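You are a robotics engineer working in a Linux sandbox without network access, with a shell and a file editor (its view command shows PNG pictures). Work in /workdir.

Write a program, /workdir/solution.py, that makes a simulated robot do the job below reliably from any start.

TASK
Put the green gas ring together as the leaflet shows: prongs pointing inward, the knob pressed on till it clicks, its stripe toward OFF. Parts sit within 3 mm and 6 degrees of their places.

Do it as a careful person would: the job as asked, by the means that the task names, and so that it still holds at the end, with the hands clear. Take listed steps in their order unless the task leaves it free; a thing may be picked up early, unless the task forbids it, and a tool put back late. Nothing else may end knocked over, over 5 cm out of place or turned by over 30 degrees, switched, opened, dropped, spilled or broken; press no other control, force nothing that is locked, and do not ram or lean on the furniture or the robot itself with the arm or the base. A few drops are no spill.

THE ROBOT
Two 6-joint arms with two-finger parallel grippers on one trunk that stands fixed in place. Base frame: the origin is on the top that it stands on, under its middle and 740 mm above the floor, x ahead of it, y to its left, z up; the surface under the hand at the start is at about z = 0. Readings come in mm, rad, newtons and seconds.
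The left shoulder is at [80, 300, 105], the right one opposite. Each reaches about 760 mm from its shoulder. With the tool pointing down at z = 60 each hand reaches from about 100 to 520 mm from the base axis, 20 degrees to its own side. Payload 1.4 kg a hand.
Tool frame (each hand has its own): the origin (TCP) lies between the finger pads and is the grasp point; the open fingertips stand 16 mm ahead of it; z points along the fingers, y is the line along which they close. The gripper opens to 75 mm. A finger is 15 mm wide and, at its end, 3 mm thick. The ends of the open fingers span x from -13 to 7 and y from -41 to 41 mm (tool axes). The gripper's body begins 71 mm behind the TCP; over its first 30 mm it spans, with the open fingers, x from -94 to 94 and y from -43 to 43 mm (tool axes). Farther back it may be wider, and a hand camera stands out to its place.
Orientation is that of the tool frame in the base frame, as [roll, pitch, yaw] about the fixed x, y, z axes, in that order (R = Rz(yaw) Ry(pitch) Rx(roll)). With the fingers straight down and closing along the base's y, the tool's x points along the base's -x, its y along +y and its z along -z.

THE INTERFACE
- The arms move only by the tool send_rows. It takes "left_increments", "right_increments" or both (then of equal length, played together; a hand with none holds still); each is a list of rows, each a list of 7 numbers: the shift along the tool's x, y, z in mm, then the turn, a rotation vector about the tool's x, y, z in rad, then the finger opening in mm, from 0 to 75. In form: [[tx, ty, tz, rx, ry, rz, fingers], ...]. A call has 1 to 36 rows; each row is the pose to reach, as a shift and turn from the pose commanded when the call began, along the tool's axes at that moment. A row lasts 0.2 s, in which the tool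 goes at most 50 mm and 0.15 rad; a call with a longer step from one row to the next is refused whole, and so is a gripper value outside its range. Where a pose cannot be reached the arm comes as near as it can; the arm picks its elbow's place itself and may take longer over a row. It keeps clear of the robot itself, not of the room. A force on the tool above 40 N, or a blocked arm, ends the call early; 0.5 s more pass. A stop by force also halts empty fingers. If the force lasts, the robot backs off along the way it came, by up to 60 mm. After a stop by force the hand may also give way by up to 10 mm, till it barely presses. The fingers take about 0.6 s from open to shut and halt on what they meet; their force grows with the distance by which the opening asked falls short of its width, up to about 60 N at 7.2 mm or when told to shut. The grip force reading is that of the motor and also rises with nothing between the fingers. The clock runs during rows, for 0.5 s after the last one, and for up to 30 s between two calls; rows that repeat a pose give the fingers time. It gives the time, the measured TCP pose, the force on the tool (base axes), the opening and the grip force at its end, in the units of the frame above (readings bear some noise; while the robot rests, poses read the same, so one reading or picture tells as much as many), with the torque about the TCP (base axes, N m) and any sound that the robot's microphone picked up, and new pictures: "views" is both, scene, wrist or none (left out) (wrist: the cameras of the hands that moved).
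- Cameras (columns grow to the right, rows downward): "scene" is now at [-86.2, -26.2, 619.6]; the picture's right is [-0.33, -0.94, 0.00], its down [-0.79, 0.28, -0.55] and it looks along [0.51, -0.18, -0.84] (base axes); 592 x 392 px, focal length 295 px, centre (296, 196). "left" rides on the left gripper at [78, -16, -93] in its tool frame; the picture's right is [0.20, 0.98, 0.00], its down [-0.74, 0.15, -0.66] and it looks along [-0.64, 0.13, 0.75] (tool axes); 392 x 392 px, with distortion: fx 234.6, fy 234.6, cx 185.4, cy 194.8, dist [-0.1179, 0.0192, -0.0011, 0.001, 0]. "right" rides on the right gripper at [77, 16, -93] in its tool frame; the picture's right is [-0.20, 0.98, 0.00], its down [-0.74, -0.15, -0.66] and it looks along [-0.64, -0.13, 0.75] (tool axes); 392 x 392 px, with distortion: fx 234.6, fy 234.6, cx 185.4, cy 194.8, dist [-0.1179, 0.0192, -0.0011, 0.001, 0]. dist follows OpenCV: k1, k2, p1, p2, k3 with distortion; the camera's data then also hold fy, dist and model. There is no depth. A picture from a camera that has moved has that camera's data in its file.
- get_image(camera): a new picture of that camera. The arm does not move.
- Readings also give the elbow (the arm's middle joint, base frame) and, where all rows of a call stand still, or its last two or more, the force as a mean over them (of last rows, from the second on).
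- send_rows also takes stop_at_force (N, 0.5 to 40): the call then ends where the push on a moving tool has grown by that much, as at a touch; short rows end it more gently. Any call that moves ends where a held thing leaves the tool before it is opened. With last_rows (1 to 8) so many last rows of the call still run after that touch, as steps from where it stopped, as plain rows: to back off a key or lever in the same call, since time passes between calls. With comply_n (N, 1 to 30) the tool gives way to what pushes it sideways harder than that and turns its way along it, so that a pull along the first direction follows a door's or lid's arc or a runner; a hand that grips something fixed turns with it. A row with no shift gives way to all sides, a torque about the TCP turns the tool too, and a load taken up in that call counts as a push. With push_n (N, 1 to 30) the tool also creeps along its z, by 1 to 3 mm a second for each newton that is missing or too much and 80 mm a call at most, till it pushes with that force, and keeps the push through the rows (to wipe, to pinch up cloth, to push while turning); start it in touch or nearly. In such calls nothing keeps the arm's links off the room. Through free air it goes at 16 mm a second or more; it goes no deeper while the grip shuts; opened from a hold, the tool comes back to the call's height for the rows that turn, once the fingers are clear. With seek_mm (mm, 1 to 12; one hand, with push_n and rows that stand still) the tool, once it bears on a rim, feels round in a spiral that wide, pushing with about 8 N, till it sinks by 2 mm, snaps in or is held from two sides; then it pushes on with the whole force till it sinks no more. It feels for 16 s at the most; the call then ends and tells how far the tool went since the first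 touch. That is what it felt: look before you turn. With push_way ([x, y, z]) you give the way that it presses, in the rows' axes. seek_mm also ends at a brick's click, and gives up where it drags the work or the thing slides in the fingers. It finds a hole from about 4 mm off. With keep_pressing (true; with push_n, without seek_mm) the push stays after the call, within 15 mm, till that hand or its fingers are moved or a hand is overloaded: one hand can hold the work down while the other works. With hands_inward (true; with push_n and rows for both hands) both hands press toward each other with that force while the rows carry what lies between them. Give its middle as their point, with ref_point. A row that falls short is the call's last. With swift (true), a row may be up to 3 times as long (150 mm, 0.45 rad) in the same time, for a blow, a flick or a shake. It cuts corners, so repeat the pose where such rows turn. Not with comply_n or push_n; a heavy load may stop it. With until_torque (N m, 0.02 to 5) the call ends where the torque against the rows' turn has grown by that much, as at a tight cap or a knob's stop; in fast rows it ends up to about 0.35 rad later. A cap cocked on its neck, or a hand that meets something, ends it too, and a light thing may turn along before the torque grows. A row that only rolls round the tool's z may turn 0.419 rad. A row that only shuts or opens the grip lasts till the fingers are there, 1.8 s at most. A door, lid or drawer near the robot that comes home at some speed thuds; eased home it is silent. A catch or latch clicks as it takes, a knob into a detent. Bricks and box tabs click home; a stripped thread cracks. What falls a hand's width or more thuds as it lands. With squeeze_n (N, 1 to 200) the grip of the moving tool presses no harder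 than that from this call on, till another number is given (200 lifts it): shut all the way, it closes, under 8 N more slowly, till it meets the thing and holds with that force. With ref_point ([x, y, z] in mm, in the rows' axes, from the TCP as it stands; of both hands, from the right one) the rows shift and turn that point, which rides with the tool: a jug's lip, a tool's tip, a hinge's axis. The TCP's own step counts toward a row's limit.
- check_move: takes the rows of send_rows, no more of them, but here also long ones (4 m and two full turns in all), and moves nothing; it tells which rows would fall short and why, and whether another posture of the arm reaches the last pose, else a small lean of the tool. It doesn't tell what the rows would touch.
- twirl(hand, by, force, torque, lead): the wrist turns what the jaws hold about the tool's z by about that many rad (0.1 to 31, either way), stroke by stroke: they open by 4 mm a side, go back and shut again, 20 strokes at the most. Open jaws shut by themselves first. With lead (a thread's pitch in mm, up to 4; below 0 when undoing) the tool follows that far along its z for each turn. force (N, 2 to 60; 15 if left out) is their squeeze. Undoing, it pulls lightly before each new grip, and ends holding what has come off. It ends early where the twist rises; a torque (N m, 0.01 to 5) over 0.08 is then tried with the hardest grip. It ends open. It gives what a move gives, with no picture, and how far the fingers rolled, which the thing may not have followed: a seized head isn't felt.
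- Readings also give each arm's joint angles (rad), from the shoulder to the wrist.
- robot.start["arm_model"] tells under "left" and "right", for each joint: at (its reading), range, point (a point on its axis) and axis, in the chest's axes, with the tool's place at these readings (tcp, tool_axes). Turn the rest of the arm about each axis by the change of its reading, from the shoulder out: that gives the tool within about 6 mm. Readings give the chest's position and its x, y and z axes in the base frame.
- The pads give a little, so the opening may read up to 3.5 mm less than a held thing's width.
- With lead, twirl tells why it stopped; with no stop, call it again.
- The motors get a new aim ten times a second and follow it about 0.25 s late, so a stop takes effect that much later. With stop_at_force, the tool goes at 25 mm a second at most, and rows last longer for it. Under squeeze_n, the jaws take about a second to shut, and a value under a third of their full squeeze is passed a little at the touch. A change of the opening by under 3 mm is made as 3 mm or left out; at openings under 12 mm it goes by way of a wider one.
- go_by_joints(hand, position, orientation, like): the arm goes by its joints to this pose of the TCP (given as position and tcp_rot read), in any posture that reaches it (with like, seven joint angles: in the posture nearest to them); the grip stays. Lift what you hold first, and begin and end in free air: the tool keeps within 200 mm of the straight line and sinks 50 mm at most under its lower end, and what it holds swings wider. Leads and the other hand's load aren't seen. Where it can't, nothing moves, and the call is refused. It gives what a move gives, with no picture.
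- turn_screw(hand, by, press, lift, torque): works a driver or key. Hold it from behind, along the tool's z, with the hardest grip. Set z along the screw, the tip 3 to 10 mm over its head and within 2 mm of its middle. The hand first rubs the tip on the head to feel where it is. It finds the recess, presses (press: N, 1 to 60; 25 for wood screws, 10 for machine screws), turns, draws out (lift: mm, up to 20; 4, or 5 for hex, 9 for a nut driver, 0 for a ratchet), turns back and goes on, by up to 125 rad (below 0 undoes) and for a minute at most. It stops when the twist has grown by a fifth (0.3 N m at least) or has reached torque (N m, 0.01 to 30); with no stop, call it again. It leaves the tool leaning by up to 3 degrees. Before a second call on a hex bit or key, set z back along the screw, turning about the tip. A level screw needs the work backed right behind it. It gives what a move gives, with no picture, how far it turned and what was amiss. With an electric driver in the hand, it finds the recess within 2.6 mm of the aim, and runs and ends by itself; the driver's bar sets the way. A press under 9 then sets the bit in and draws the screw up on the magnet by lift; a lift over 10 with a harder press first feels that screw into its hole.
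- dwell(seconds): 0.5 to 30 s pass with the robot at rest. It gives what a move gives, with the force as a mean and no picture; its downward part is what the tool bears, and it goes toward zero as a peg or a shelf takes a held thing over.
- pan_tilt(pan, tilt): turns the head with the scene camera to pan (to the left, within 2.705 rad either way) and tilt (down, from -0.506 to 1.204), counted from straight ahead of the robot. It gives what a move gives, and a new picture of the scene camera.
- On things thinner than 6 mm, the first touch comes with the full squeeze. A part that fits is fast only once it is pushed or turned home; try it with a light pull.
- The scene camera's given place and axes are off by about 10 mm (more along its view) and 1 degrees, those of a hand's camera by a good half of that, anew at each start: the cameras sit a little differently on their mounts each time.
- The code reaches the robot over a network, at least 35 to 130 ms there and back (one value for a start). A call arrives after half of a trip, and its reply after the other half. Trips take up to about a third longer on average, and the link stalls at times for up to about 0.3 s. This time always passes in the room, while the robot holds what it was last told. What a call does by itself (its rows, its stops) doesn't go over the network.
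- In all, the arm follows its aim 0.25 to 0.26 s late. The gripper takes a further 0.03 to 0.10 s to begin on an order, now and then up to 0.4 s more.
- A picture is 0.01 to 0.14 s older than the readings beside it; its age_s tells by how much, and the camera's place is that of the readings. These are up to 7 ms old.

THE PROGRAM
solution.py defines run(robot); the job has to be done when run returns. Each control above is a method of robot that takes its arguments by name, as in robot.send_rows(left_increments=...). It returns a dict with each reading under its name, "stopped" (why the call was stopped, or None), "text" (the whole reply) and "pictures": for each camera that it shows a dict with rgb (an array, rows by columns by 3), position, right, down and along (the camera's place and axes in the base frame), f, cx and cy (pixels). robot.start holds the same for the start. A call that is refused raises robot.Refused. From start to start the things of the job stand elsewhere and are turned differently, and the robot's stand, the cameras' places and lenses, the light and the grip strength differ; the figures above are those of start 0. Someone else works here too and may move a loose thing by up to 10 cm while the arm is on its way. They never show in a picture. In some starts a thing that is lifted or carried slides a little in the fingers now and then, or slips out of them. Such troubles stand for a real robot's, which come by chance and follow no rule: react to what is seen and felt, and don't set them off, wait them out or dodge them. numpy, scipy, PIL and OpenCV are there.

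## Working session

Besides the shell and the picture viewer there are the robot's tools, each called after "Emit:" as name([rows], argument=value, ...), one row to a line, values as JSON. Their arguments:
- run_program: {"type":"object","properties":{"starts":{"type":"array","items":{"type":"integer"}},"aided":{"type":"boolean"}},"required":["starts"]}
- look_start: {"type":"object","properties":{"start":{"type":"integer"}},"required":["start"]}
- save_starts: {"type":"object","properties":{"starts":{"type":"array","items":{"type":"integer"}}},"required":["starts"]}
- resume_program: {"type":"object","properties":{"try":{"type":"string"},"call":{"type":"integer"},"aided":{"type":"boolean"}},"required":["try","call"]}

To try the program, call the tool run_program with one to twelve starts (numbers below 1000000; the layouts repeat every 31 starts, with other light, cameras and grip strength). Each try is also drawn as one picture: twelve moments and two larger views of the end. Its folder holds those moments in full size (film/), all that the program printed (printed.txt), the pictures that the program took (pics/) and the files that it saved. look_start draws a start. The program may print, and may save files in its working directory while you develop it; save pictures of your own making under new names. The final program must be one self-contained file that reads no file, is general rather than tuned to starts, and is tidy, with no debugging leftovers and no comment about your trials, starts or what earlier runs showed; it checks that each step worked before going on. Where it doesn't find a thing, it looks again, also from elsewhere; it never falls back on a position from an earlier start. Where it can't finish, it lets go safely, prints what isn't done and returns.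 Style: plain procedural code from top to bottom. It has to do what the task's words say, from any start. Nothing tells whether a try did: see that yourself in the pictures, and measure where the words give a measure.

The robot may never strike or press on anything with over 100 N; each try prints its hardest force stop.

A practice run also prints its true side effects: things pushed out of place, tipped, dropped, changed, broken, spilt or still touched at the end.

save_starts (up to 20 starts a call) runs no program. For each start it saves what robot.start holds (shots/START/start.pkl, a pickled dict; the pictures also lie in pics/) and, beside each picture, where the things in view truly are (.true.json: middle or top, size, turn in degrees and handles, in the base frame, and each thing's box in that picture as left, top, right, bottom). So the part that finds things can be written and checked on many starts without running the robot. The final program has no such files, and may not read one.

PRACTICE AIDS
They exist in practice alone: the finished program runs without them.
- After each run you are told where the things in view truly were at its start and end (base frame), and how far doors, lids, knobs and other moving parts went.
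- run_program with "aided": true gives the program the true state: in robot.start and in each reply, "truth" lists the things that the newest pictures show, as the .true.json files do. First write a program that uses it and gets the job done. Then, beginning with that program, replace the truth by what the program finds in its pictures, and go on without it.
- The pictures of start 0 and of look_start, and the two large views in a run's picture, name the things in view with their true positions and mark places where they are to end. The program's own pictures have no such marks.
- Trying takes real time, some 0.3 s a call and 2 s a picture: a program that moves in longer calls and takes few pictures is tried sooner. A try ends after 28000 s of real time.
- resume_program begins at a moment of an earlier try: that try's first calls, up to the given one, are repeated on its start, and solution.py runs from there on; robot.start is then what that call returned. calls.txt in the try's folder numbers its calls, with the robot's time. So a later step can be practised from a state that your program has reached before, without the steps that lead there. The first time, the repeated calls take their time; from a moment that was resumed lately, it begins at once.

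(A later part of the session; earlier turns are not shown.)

```bash
cd /workdir; cmp solution.py dev/final_v1.py && echo same; wc -l solution.py; ls -d 03* runs/* 2>/dev/null | tail -30; ls; cat dev/meas035.py; cat dev/q69.py
```

```text
same
2444 solution.py
runs/034_start249
runs/034_start250
runs/034_start251
runs/034_start252
runs/034_start253
runs/034_start254
runs/035_start317
runs/035_start318
runs/035_start319
runs/035_start320
runs/035_start321
runs/035_start322
runs/035_start323
runs/035_start324
runs/035_start325
runs/035_start326
runs/035_start327
runs/035_start328
runs/036_start329
runs/036_start330
runs/036_start331
runs/036_start332
runs/036_start333
runs/036_start334
runs/036_start335
runs/036_start336
runs/036_start337
runs/036_start338
runs/036_start339
runs/036_start340
dev
pics
runs
shots
solution.py
src
start0
tab.py
v
import numpy as np
# body x,y,yaw | dish, head, ring, cap (x,y,z) | prongs (x,y,z,yaw) | knob (x,y,z,yaw): copied from the run's reply
D={317:"266 -82 -102 274 -85 66 274 -84 77 274 -84 93 275 -83 102 331 -47 90 33 237 -27 90 123 311 -141 90 -57 217 -121 90 -147 164 -61 73 -103",
318:"339 149 -94 347 148 66 347 148 77 347 148 93 347 148 102 303 200 90 131 296 104 90 -139 398 193 90 41 391 97 90 -49 235 156 73 -94",
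319:"311 394 -94 320 393 66 319 394 77 319 394 93 320 394 102 267 350 90 -139 275 445 90 131 371 438 90 41 364 342 90 -49 207 402 73 -95",
320:"251 51 -95 259 50 66 258 50 77 258 49 93 258 49 102 311 94 90 40 301 -2 90 -50 215 103 90 130 206 7 90 -140 147 61 73 -96",
321:"344 440 -85 353 441 66 352 441 77 353 441 93 353 441 102 300 485 90 140 309 389 90 -130 404 397 90 -40 396 493 90 50 240 431 73 -86",
322:"285 -4 -92 293 -5 66 293 -4 77 293 -5 93 293 -4 102 247 46 90 133 343 43 90 43 340 -54 90 -47 244 -50 90 -137 181 0 73 -91",
323:"260 113 -83 268 114 66 268 114 77 268 114 93 269 114 102 215 156 90 142 322 73 90 -38 311 168 90 52 227 61 90 -128 157 101 73 -82",
324:"310 397 -91 319 398 66 318 397 77 318 397 93 318 396 102 367 444 90 44 366 348 90 -46 271 446 90 134 269 351 90 -136 206 400 73 -91",
325:"322 422 -97 330 421 66 330 421 77 330 421 93 330 420 102 372 367 90 -52 288 475 90 128 276 379 90 -142 384 462 90 38 219 435 73 -97",
326:"300 387 -89 308 388 66 308 388 77 308 388 93 308 387 102 261 338 90 -134 259 435 90 136 357 340 90 -44 355 436 90 46 196 385 73 -88",
327:"273 -173 -38 279 -167 66 278 -166 77 278 -166 93 278 -166 102 346 -159 90 7 271 -99 90 97 211 -174 90 -174 286 -234 90 -83 209 -254 73 -38",
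328:"260 393 -86 268 394 66 268 394 77 267 394 93 267 394 102 223 342 90 -131 217 438 90 139 312 445 90 49 319 349 90 -42 156 386 73 -87"}
w=lambda a:(a+180)%360-180
for k,s in D.items():
    v=np.array(s.split(),float);a=v[2]+90;e=lambda d:np.array([np.cos(np.radians(d)),np.sin(np.radians(d))]);c=v[:2]+8*e(a)
    r=[np.linalg.norm(p-[*c,z]) for p,z in zip(v[3:15].reshape(4,3),(66,77,93,102))];P=v[15:31].reshape(4,4);pd=[];pa=[];used=set()
    for p in P:
        d=min((45,135,-45,-135),key=lambda d:np.linalg.norm(c+68*e(a+d)-p[:2]));used.add(d);pd.append(np.linalg.norm(p[:3]-[*(c+68*e(a+d)),90]));pa.append(abs(w(p[3]-a-d)))
    print(k,'round %.1f mm | %d sockets, prongs %.1f mm %.0f deg | knob %.1f mm %.0f deg'%(max(r),len(used),max(pd),max(pa),np.linalg.norm(v[31:34]-[*(c-112*e(a)),73]),abs(w(v[34]-v[2]))))
import cv2,glob,numpy as np,os
ev=[(319,231),(319,275),(319,345),(320,213),(320,238),(320,408),(320,447),(323,426),(325,319),(327,252),(327,420)]
rows=[]
for s,c in ev:
    fs=sorted(f for f in glob.glob(f'runs/035_start{s}/pics/*.png') if 'scene' not in f);n=[int(os.path.basename(f)[:3]) for f in fs];i=np.searchsorted(n,c)
    calls=open(f'runs/035_start{s}/calls.txt').read().splitlines()
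    print(s,c,' | '.join(l.split(' ',1)[1].replace(' s ',' ') for l in calls[c-4:c+4]))
    r=[]
    for f in fs[i-1:i+2]:
        im=cv2.resize(cv2.imread(f)[:300,40:340],(250,250));cv2.putText(im,f'{s} {os.path.basename(f)[:3]}',(4,16),0,.55,(0,0,255),2);r.append(im)
    rows.append(np.hstack(r))
rows.append(rows[0]*0)
cv2.imwrite('v/a.png',np.hstack([np.vstack(rows[:6]),np.vstack(rows[6:])]))
```

```bash
cd /workdir; ls runs/036_start331 | head -20; for s in 329 330 331 332 333 334 335 336 337 338 339 340; do echo "== $s $(wc -l < runs/036_start$s/calls.txt) calls; end: $(tail -1 runs/036_start$s/calls.txt)"; cat runs/036_start$s/printed.txt | tail -5; grep -n go_by_joints runs/036_start$s/calls.txt | cut -d: -f1 | tr '\n' ' '; echo; done
```

```text
calls.txt
film
film.png
pics
printed.txt
solution.py
== 329 457 calls; end: 457 924.6 s send_rows
The gas ring is put together.
1 4 316 447 
== 330 1266 calls; end: 1266 1035.7 s check_move
Giving up: too much went wrong.
Not done: ring, cap, prong 0, prong 1, prong 2, prong 3, knob
1 4 
== 331 488 calls; end: 488 1007.7 s send_rows
The gas ring is put together.
1 4 433 477 
== 332 471 calls; end: 471 985.1 s send_rows
The gas ring is put together.
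1 4 460 
== 333 593 calls; end: 593 1223.4 s send_rows
The gas ring is put together.
1 4 245 524 577 579 
== 334 390 calls; end: 390 786.0 s send_rows
The gas ring is put together.
1 4 380 
== 335 682 calls; end: 682 1503.8 s send_rows
The gas ring is put together.
1 4 330 373 424 629 672 
== 336 545 calls; end: 545 1154.2 s send_rows
The gas ring is put together.
1 4 417 503 534 
== 337 660 calls; end: 660 1461.5 s send_rows
The gas ring is put together.
1 4 433 553 645 647 
== 338 418 calls; end: 418 809.7 s send_rows
The gas ring is put together.
1 4 408 
== 339 474 calls; end: 474 893.6 s send_rows
The gas ring is put together.
1 4 463 
== 340 468 calls; end: 468 1005.4 s send_rows
The gas ring is put together.
1 4 453 455 
```

```bash
cd /workdir; wc -l src/*
```

```text
   102 src/a_geo.py
    56 src/b_arm.py
    68 src/c_mesh.py
   102 src/d_shapes.py
   241 src/e_fit.py
   116 src/f_belief.py
   100 src/g_room.py
   250 src/h_move.py
   291 src/j_plan.py
   117 src/k_a_prong.py
   406 src/k_hand.py
   412 src/l_find.py
   206 src/m_run.py
  2467 total
```

```bash
cd /workdir; cat src/j_plan.py
```

```text
# ---------------------------------------------------------------------------
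# The kit, and the choice of hand, grip and halfway stops
# ---------------------------------------------------------------------------

PRONG_THICKNESS, LEG_WIDTH, LEG_COST = 6, 21.6, 5
TILTS = (0, 8, 16, 23, 29, 34, 39, -10, -19, -27, -34, -39)


def grips(tips, clear, width, opening, turns=(0,), tilts=TILTS, x=0, cost=0, frame=np.eye(4)):
    """Tool poses in a part's frame: the fingertips that high, the tool tilted about the line along which they close.

    clear is the rise that frees the open fingers.
    """
    return [dict(pose=frame @ pose([x, 0, tips + 6 * np.cos(tilt) + 7 * abs(np.sin(tilt))], rz(turn) @ ry(-tilt) @ DOWN)
                 @ pose([0, 0, -10]), clear=clear, width=width, opening=opening, cost=cost + 3 * tilt ** 2)
            for turn in np.multiply(turns, DEG) for tilt in np.multiply(tilts, DEG)]


def kind(shape, grips, entry, seats, round=True):
    """entry is how deep the part goes into its seat."""
    return dict(shape=shape, grips=grips, entry=entry, seats=seats, round=round)


KINDS = {
    "dish": kind(dish_shape(), grips(0, 24, 3, 26, (0, 180), frame=pose([0, 60.6, 6], rx(-14 * DEG))),
                 17, [pose([0, 0, 56.8])]),
    "head": kind(head_shape(), grips(5, 33, 54, 74) + grips(5, 33, 54, 64, cost=1), 12.5, [pose([0, 0, 61.5])]),
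    "ring": kind(ring_shape(), grips(3, 22, 54, 74) + grips(3, 22, 54, 64, cost=1)
                 + grips(7, 20, 8.3, 24, (0, 180), (0, 15, -15, -27), cost=6, frame=pose([0, 22.6, 0])),
                 6, [pose([0, 0, 86.5])]),
    "cap": kind(cap_shape(), grips(3, 24, 57, 75) + grips(3, 24, 57, 66, cost=1), 6.7, [pose([0, 0, 93.7])]),
    "prong": kind(prong_shape(), [grip for turn, x in ((0, 1), (180, 4.5))
                                  for grip in grips(30, 46, PRONG_THICKNESS, 30, [turn], x=x)
                                  + grips(46, 30, PRONG_THICKNESS, 30, [turn], TILTS + (46, 53), x=x, cost=1.5)]
                  + grips(50, 30, 62, 75, (90, -90), x=20.1, cost=13.5),
                  15, [T @ pose([0, 0, 56.5], rz(np.pi)) for T in SOCKETS], False),
    "knob": kind(knob_shape(), grips(12.5, 30, 10.4, 32, (0, 180)) + grips(14.5, 30, 10.4, 32, (0, 180), (45, 49))
                 + grips(2, 30, 33.6, 52, range(0, 360, 20), TILTS + (44,), cost=2.5),
                 10, [pose([SPINDLE_X, 0, 59.5])], False),
}

# A prong may lie anyhow: it is then taken by its faces from any side, or across its leg. On the table it rests
# on its foot, on its foot and the tip of its arm, on its back, or on either face.
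ODD_GRIPS = [grip for z, angle in product((29, 42, 55), range(0, 360, 10))
             for grip in grips(-6, 45, PRONG_THICKNESS, 20, (0, 180), [0], cost=2 + abs(z - 42) / 8,
                               frame=pose([1, 0, z], ry(angle * DEG)))]
ODD_GRIPS += [grip for z, face in product((29, 42), (-90, 90))
              for grip in grips(-2.4, 25, LEG_WIDTH, 38, (-90, 90), (-37, -30, -18, 0, 18, 30, 37),
                                cost=4 + (42 - z) / 8, frame=pose([0, 0, z], rx(face * DEG)))]
POKES = grips(0, 35, 0, 0, range(0, 360, 30), (0, 20, -20, 35, -35))
PRONG_RESTS = [np.eye(3), ry(57.7 * DEG), ry(-np.pi / 2), rx(np.pi / 2), rx(-np.pi / 2)]

BASES = {"stove": stove_shape(), "rack": rack_shape(), "leaflet": leaflet_shape()}

PRONGS = [f"prong {k}" for k in range(4)]
ORDER = ["dish", "head", "ring", "cap", *PRONGS, "knob"]

# The site of each thing that has been found: its pose, and what it is on (the stove, the rack or None).
things = {}


def note(name, T, on=None, miss=np.zeros(6)):
    """Records a thing at T but for a miss. T is in the frame of the stove or rack that it is on, else the base's."""
    things[name] = dict(pose=nudge(T, miss), on=on, seat=T)
    obstacles.pop((name, "perhaps"), None)
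    now["last place"][name] = where(name)[:3, 3] * [1, 1, 0]
    for each in [name] + [n for n in things if things[n]["on"] == name]:
        low, high = bounds(shape_of(each))
        pad = [0, 5, 0] if each.startswith("prong") else 0
        obstacles[each] = box(where(each), low - pad, high + pad)


def forget(name):
    now["amiss"].discard(name)
    things.pop(name, None)
    obstacles.pop(name, None)


def kind_of(name):
    return KINDS[name.split()[0]]


def shape_of(name):
    return BASES[name] if name in BASES else kind_of(name)["shape"]


def radius_of(name):
    return bounds(shape_of(name))[1][1]


def in_room(site):
    return where(site["on"]) @ site["pose"] if site["on"] else site["pose"]


def where(name):
    return in_room(things[name])


def on_stove(name):
    return name in things and things[name]["on"] == "stove"


def seated(name):
    return on_stove(name) and name not in now["amiss"]


def loaded(base, but=None, weight=1.0):
    """The shape of the stove or rack with all that is on it; the edges of that load count with the given weight."""
    load = [moved(shape_of(n), t["pose"]) for n, t in things.items() if t["on"] == base and n != but]
    shape = joined([BASES[base]] + load, mix=BASES[base]["mix"])
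    shape["edges"][len(BASES[base]["edges"]):, 14] *= weight
    return shape


def rise_at(name, site, grip):
    return max(grip["clear"], kind_of(name)["entry"] + 10 if site["on"] else 0) * UP


def relief(name, T):
    """A function that gives the height of points near T over all else that stands there, which counts as 2 mm wider."""
    corner, heights = T[:2, 3] - 200, np.zeros((400, 400), np.float32)
    near = [n for n in things if n not in (name, "leaflet") and n in obstacles
            and gaps(T[None, :3, 3], 0, [obstacles[n]])[0] < 150]
    triangles = [triangle for n in near for triangle in apply(where(n), shape_of(n)["triangles"])]
    for triangle in sorted(triangles, key=lambda triangle: triangle[:, 2].max()):
        cv2.fillConvexPoly(heights, (triangle[:, :2] - corner)[:, ::-1].round().astype(np.int32), triangle[:, 2].max())
    heights = maximum_filter(heights, 5)
    return lambda points: points[:, 2] - map_coordinates(heights, (points[:, :2] - corner).T, order=0)


def fingers_fit(height_over, hold, grip):
    """Whether the fingers can come down and shut. Across a leg that lies flat they reach down to what is under it."""
    points = np.vstack([fingers_shape(opening)["edges"][:, :3] for opening in (grip["opening"], grip["width"])])
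    return height_over(apply(hold, points)).min() > (-1 if grip["width"] == LEG_WIDTH else 2.5)


def shunned(hand, q):
    """Postures in which something has failed cost more, and so do those like them."""
    return sum(2 * bell(norm(q - p) / 0.12) + 0.5 * bell(norm(q - p) / 0.8) for h, p in now["failures"] if h == hand)


def stances(hand, name, site, grips, caution):
    """For each grip, the (cost, turn of the part) pairs with which the hand can take or leave a part at a site."""
    T, boxes = in_room(site), [b for n, b in obstacles.items() if n != name]
    beside = [b for n, b in obstacles.items() if n not in (name, "table", site["on"])
              and not (site["on"] and n in things and things[n]["on"] == site["on"])]
    turns = np.arange(0, 360, 12) * DEG if kind_of(name)["round"] else [0.0]
    if name == "dish" and site["on"]:
        turns = [turn for turn in turns if abs(wrap(4 * turn)) < 100 * DEG]
    height_over = relief(name, T) if name.startswith("prong") and not site["on"] else None
    result, least = [], 0.005 + 0.007 * caution
    for grip in grips:
        result.append([])
        for turn in turns:
            hold = T @ pose(R=rz(turn)) @ grip["pose"]
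            if (hold[2, 2] > -0.4 or leeway(q := joints_for(hand, hold)) < least
                    or leeway(above := joints_for(hand, pose(rise_at(name, site, grip)) @ hold)) < least):
                continue
            fold = min(fold_gap(hand, q, grip["opening"]), fold_gap(hand, above, grip["opening"])) + 9 - 6 * caution
            if height_over:
                gap = fingers_fit(height_over, hold, grip) and arm_gaps(hand, q, gripper_balls(hand), boxes).min()
            else:
                tips = tip_balls(grip["opening"])
                gap = min(arm_gaps(hand, q, gripper_balls(hand, grip["opening"]), boxes).min(),
                          gaps(apply(hold, tips[:, :3]), tips[:, 3], beside).min())
            if gap > 1 + 3 * caution and fold > 1:
                strain = 0.04 / min(leeway(q), leeway(above))
                cost = 1.5 * strain + strain ** 3 + 8 / gap + 20 / fold + 0.05 * q[5] ** 2 + shunned(hand, q)
                result[-1].append((cost, turn))
        result[-1].sort()
    return result


def all_stances(name, site, grips):
    """For each hand and grip, the stances for taking a part at a site and those for leaving it there."""
    leaves = [found for hand in SIDE for found in stances(hand, name, site, grips, now["caution"])]
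    on_edge = abs(in_room(site)[2, 1]) < 0.6
    return [[] if on_edge and grip["width"] == LEG_WIDTH else found for grip, found in zip(grips * 2, leaves)], leaves


def legs(grips, source, target):
    """The ways to carry a part between two sites, which are given by their stances; cheap ones first."""
    found = [dict(cost=cost + leaves[0][0] + grip["cost"], hand=hand, grip=grip, turn=turn, last_turn=leaves[0][1])
             for (hand, grip), takes, leaves in zip(product(SIDE, grips), source[0], target[1])
             if leaves for cost, turn in takes]
    return sorted(found, key=lambda leg: leg["cost"])


def leg_costs(grips, options):
    """What the cheapest leg costs from each site to each other one."""
    takes, leaves = (np.array([[found[0][0] if found else np.inf for found in option[k]] for option in options])
                     for k in (0, 1))
    return (takes[:, None] + leaves + [LEG_COST + grip["cost"] for grip in grips * 2]).min(2)


def room_round(name, points):
    """How far points are from all but the table and this part itself."""
    return gaps(points, 0, [b for n, b in obstacles.items() if n not in (name, "table")] + BODY).min()


def bare_sites(name, middle, count):
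    """Sites at some roomy places among the kit, near a point, where a part can be left for another hand or grip."""
    bare = cv2.convexHull(np.vstack(room["kit"])[:, :2].astype(np.float32))
    radius, chosen = np.ptp(bounds(shape_of(name)), axis=0).max() / 2, []
    places = [(room_round(name, p[None]) - radius, p) for p in grid_round(middle, 450, 30) + 10 * UP
              if cv2.pointPolygonTest(bare, tuple(p[:2]), True) > radius]
    places.sort(key=lambda place: norm(place[1] - middle) + 400 * (place[0] < 30) - 5 * min(place[0], 30))
    for gap, p in places:
        if gap > 8 and all(norm(p - c) > 80 for c in chosen):
            chosen.append(p)
    rests = PRONG_RESTS if name.startswith("prong") else [np.eye(3)]
    yaws = [0] if kind_of(name)["round"] else np.arange(0, 360, 45) * DEG
    sites = []
    for R in rests:
        low, high = bounds(moved(shape_of(name), pose(R=R)))
        rest = pose(-np.r_[(low + high)[:2] / 2, low[2]], R)
        sites += [dict(pose=flat(p[0], p[1], yaw) @ rest, on=None) for p in chosen[:count] for yaw in yaws]
    return sites


def plan_part(name):
    """The part, the next site on its way to its seat and the legs that lead there; or None.

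    A fallen prong may be stood in any free slot or socket.
    """
    seat = min(kind_of(name)["seats"], key=lambda T: norm((where("stove") @ T - where(name))[:3, 3]))
    goals, grips = [dict(pose=seat, on="stove")], kind_of(name)["grips"]
    if name in PRONGS and not things[name]["on"]:
        goals, grips = free_sites(), grips + ODD_GRIPS
    sites = [things[name], *goals]
    options = [all_stances(name, site, grips) for site in sites]
    if leg_costs(grips, options)[0, 1:].min() > 14 and not (name in PRONGS and things[name]["on"]):
        sites += bare_sites(name, (where(name) + where("stove") @ seat)[:3, 3] / 2, 4 if name in PRONGS else 8)
        options += [all_stances(name, site, grips) for site in sites[len(options):]]
    costs, before = dijkstra(leg_costs(grips, options), indices=0, return_predecessors=True)
    end = 1 + costs[1:1 + len(goals)].argmin()
    if np.isinf(costs[end]):
        return None
    while before[end] > 0:
        end = before[end]
    return name, sites[end], legs(grips, options[0], options[end])


def drags(name):
    """The hands, tool poses and shifts with which shut fingertips can drag a fallen prong clear; good ones first."""
    def loose_stances(hand, T, grips, caution):
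        return stances(hand, name, dict(pose=T, on=None), grips, caution)

    T, height_over = where(name), relief(name, where(name))
    body, rated, found = apply(T, PRONG_POINTS + PRONG_MIDDLE), [], []
    for angle, far in product(np.arange(0, 360, 15) * DEG, (40, 70, 100, 130)):
        shift = far * rz(angle)[:, 0]
        blocked = np.clip(-height_over(np.vstack([body + k * shift for k in (0.25, 0.5, 0.75, 1)])), 0, 5).mean()
        takeable = blocked < 0.4 and any(any(loose_stances(hand, pose(shift) @ T, ODD_GRIPS, 1)) for hand in SIDE)
        rated.append((4 * takeable - 12 * blocked + min(room_round(name, body + shift), 45) / 4 - far / 60, shift))
    for hand, spot in product(SIDE, apply(T, [(0, 0, 14), (0, 0, 35), (3, 0, 59)]) + PRONG_THICKNESS / 2 * UP):
        pokes = [poke for poke, fits in zip(POKES, loose_stances(hand, pose(spot), POKES, 0.3)) if fits]
        for rating, shift in sorted(rated, key=lambda r: -r[0])[:10 if pokes else 0]:
            stages = [loose_stances(hand, pose(spot + k * shift), pokes, 0.3) for k in (0, 0.5, 1)]
            for poke, *fits in zip(pokes, *stages):
                if all(fits):
                    cost = max(stage[0][0] for stage in fits) + poke["cost"] - rating
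                    found.append((cost, hand, pose(spot) @ poke["pose"], shift))
    return [way[1:] for way in sorted(found, key=lambda way: way[0])]


def free_sites():
    """The sockets of the stove and the slots of the rack that no prong stands in."""
    sites = [dict(pose=T, on="stove") for T in KINDS["prong"]["seats"]] + [dict(pose=T, on="rack") for T in SLOTS]
    return [site for site in sites if site["on"] in things
            and all(norm((in_room(site) - where(name))[:3, 3]) > 20 for name in PRONGS if name in obstacles)]


def plan_prong():
    """As plan_part for the prongs, which may stop at any free slot or socket; the hardest socket is served first."""
    free, grips = free_sites(), KINDS["prong"]["grips"]
    options = [all_stances(name, things[name], grips) for name in PRONGS]
    options += [all_stances("prong", site, grips) for site in free]
    waiting = [i for i, name in enumerate(PRONGS) if not seated(name)]
    steps = leg_costs(grips, options)
    steps[:, [i for i, name in enumerate(PRONGS) if seated(name)]] -= 3
    costs, before, _ = dijkstra(steps, indices=waiting, return_predecessors=True, min_only=True)
    ends = [i for i, site in enumerate(free, len(PRONGS)) if site["on"] == "stove" and costs[i] < np.inf]
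    if not ends:
        return None
    end = max(ends, key=lambda i: costs[i])
    while before[end] >= len(PRONGS):
        end = before[end]
    return PRONGS[before[end]], free[end - len(PRONGS)], legs(grips, options[before[end]], options[end])
```

```bash
cd /workdir; cat src/h_move.py
```

```text
# ---------------------------------------------------------------------------
# Moving
# ---------------------------------------------------------------------------

OUTWARD, BACKWARD = -1.15, -2.2

# The state of the job; see begin().
now = {}


class Setback(Exception):
    """A step did not go as it should."""


class Lost(Setback):
    """A thing is not where it was."""

    def __init__(self, name):
        super().__init__(f"lost sight of the {name}")
        self.name = name


class Hopeless(Exception):
    """The job cannot be finished."""


def call(control, **arguments):
    """Uses one of the robot's controls and keeps its reply as the newest reading."""
    try:
        now["reading"] = getattr(now["robot"], control)(**arguments)
    except now["robot"].Refused as refusal:
        raise Setback(f"{control} was refused: {refusal}") from None
    now["snaps"] += "snap" in str(now["reading"].get("heard"))
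    return now["reading"]


def reading(hand, name):
    return now["reading"][f"{hand}_{name}"]


def measured(hand):
    return pose(reading(hand, "position"), Rotation.from_euler("xyz", reading(hand, "tcp_rot")).as_matrix())


def joints(hand):
    return inverse(hand, measured(hand))


def tool(hand):
    return true_tool(hand, joints(hand))


def aim_for(hand, T):
    """The reading at which the tool truly is at T."""
    return forward(hand, joints_for(hand, T))


def take_aim(hand):
    """Makes the commanded pose a known one: that where the tool is."""
    now["aim"][hand] = measured(hand)
    with suppress(Setback):
        call("go_by_joints", hand=hand, position=list(map(float, reading(hand, "position"))),
             orientation=list(map(float, reading(hand, "tcp_rot"))))


def rows_to(hand, aims):
    rows, last = [], np.zeros(3)
    for T in aims:
        twist = twist_to(now["aim"][hand], T)
        last = min(twist[3:], twist[3:] - 2 * np.pi * unit(twist[3:]), key=lambda turn: norm(turn - last))
        rows.append([*map(float, twist[:3]), *map(float, last), now["opening"][hand]])
    return {f"{hand}_increments": rows}


def in_reach(hand, aims):
    """Asks the robot whether it can go through these poses without meeting itself."""
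    some = [aims[int(i)] for i in np.linspace(0, len(aims) - 1, min(len(aims), 36)).round()]
    try:
        return "every row is in reach" in now["robot"].check_move(**rows_to(hand, some))["text"]
    except now["robot"].Refused:
        return False


def move(hand, aims):
    """Plays poses as rows."""
    while aims:
        count = next((i for i, T in enumerate(aims[:36]) if norm(twist_to(now["aim"][hand], T)[3:]) > 2), 36)
        part, aims = aims[:count], aims[count:]
        reply = call("send_rows", **rows_to(hand, part))
        now["aim"][hand] = part[-1]
        if reply["stopped"] or "out of reach" in reply["text"]:
            take_aim(hand)
            if reply["stopped"]:
                raise Setback(f"the {hand} arm was stopped: {reply['stopped']}")
            return


def line(A, B, mm=12.0):
    twist = twist_to(A, B)
    count = int(max(norm(twist[:3]) / mm, norm(twist[3:]) / 0.08)) + 1
    return [nudge(A, twist * (i + 1) / count) for i in range(count)]


def set_fingers(hand, opening):
    now["opening"][hand] = float(opening)
    move(hand, [now["aim"][hand]] * 4)


def joint_steps(hand, postures, mm=30.0):
    """Postures along straight lines in joint space, near enough together to be rows."""
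    steps = [postures[0]]
    for a, b in zip(postures, postures[1:]):
        tools = [forward(hand, q) for q in np.linspace(a, b, 7)]
        twists = np.array([twist_to(A, B) for A, B in zip(tools, tools[1:])])
        count = int(6 * max(norm(twists[:, :3]).max() / mm, norm(twists[:, 3:]).max() / 0.125)) + 1
        steps += list(np.linspace(a, b, count + 1)[1:])
    return steps


def raised(hand, q, mm):
    """The tool that much higher: straight up, or swung up from the shoulder where the wrist cannot follow."""
    T = forward(hand, q)
    higher = inverse(hand, pose(mm * UP) @ T)
    lever = max(norm((T[:3, 3] - foot(hand))[:2]), 200)
    return higher if leeway(higher) > 0.03 else q - np.array([0, mm / lever, 0, 0, 0, 0])


def high_posture(turn, roll=0.0):
    return np.array([turn, -0.1, 1.6, 1.3, np.pi / 2, roll])


def folded_posture(turn, roll=0.0):
    return np.array([turn, -0.6, 1.97, 1.5, np.pi / 2, roll])


def upright_posture(turn):
    return np.array([turn, 0.0, 1.0, 1.5, np.pi / 2, 0.0])


def travel_boxes():
    """The obstacles and the layer in which loose things lie."""
    return [*obstacles.values(), box(np.eye(4), [-2000, -2000, -100], [2000, 2000, 45])]


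def span(hand):
    return max(reading(hand, "gripper_width"), now["opening"][hand])


def carried_balls(hand):
    """The gripper and its load, which may have slid down unseen."""
    balls = [gripper_balls(hand, span(hand)), tip_balls(span(hand))]
    if held := now["held"].get(hand):
        balls += [shape_balls(held["shape"], held["pose"] @ pose(-slid * UP)) for slid in (0, 12)]
    return np.vstack(balls)


def ways(hand, goal):
    """Ways to a posture that keep 20 mm from everything, or gain that gap away from their ends; short ones first."""
    start, balls, boxes = inverse(hand, now["aim"][hand]), carried_balls(hand), travel_boxes()

    def detours(q):
        up = raised(hand, q, 40)
        return [[], [up], [raised(hand, q, 90)], [up, high_posture(q[0], q[5])], [up, high_posture(0.6 * q[0], q[5])],
                [raised(hand, q, 60), high_posture(q[0])], [up, folded_posture(q[0])], [folded_posture(q[0])],
                [up, raised(hand, q, 90) * [0.7, 1, 1, 1, 1, 1]]]

    candidates = [[start, *out, *back[::-1], goal] for out in detours(start) for back in detours(goal)]
    for postures in sorted(candidates, key=lambda c: (np.abs(np.diff(c, axis=0)) @ [1, 1, 1, 0.5, 0.5, 0.3]).sum()):
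        if any(leeway(q) < 0.01 for q in postures[1:]):
            continue
        steps = joint_steps(hand, postures)
        aims = [forward(hand, q) for q in steps]
        gone = np.r_[0, np.cumsum(norm(np.diff([T[:3, 3] for T in aims], axis=0)))][:, None]
        found = np.array([np.r_[arm_gaps(hand, q, balls, boxes), fold_gap(hand, q, span(hand)) + 20] for q in steps])
        if (found + 2 > np.minimum(20, np.minimum(found[0] + 0.15 * gone, found[-1] + 0.15 * (gone[-1] - gone)))).all():
            yield aims[1:]


def can_stand(hand, *poses):
    """Asks the robot whether the tool could come down through these poses."""
    aims, above = [aim_for(hand, T) for T in poses], raised(hand, joints_for(hand, poses[0]), 25)
    return any(in_reach(hand, way + aims) for way in islice(ways(hand, above), 2))


def travel(hand, goal, then=()):
    """Goes to a posture, if there is a way and the poses that are to follow are in reach too."""
    for aims in islice(ways(hand, goal), 3):
        if in_reach(hand, aims) and (not then or in_reach(hand, aims[::3] + aims[-1:] + list(then))):
            move(hand, line(now["aim"][hand], aims[0], 15)[:-1] + aims + aims[-1:])
            return True
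    return False


def travel_over(hand, mm, *poses):
    """Goes to that far over the first of these poses, if the tool can then come down through them."""
    return travel(hand, raised(hand, joints_for(hand, poses[0]), mm), [aim_for(hand, T) for T in poses])


def rest(hand, goal):
    return np.abs(inverse(hand, now["aim"][hand]) - goal).max() < 0.03 or travel(hand, goal)


def park(hand):
    """Takes the arm out of the other one's way: high up and outward where there is room for that, else folded."""
    upright = [upright_posture(turn) for turn in (OUTWARD, BACKWARD)]
    roomy = [q for q in upright if arm_gaps(hand, q, carried_balls(hand), travel_boxes()).min() > 40]
    return any(rest(hand, q) for q in [*roomy[:1], folded_posture(OUTWARD)])


def lift(hand):
    q = inverse(hand, now["aim"][hand])
    aims = [forward(hand, p) for p in joint_steps(hand, [q, raised(hand, q, 15), raised(hand, q, 35)], 5)[1:]]
    if in_reach(hand, aims):
        move(hand, aims)


def snap(hand):
    shot = dict(now["robot"].get_image(camera=hand)["pictures"][hand], hand=hand, joints=joints(hand),
                opening=reading(hand, "gripper_width"))
    return dict(shot, free=beside_fingers(shot))


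def without_load(shot):
    """The same picture with the pixels of the held part left out."""
    held = now["held"].get(shot["hand"])
    if held is None:
        return shot
    return dict(shot, free=shot["free"] & ~covered(shot, held["shape"], inv(mount(shot["hand"])) @ held["pose"]))


def viewpoints(hand, point, distance, seed=0, along=np.zeros(3)):
    """Postures from which the hand's camera has a point in its clear upper half.

    The first are near, free of glare, along the given line, and do not look past the stove's edge.
    """
    rng, ray = np.random.default_rng(seed), unit(np.array([0, -0.33, 1]))
    balls, boxes, rated, aside = carried_balls(hand), travel_boxes(), [], gaps(point[None], 0, [obstacles["stove"]])[0]
    for _ in range(400):
        lean, far = rng.uniform(-0.5, 0.5), distance * rng.uniform(0.9, 1.6)
        R = rot([*rng.normal(0, 0.15, 2), 0]) @ rz(rng.uniform(-np.pi, np.pi)) @ ry(lean) @ DOWN
        q = joints_for(hand, pose(point - R @ apply(mount(hand), far * ray), R))
        sightline = R @ mount(hand)[:3, :3] @ ray
        glare = max(0.5 - np.arccos(-UP @ sightline), 0)
        if leeway(q) > 0.06 and arm_gaps(hand, q, balls, boxes)[:-1].min() > 25 and fold_gap(hand, q, span(hand)) > 10:
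            passing = gaps(point - np.arange(0, 200, 10)[:, None] * sightline, 0, [obstacles["stove"]])[0]
            rated.append((far / distance + 0.5 * max(-lean, 0) + glare - 1.5 * min(abs(along @ sightline), 0.7)
                          + (aside > 0) * np.clip(min(aside, 30) - passing, 0, 30) / 20, q))
    return [q for _, q in sorted(rated, key=lambda r: r[0])]
```

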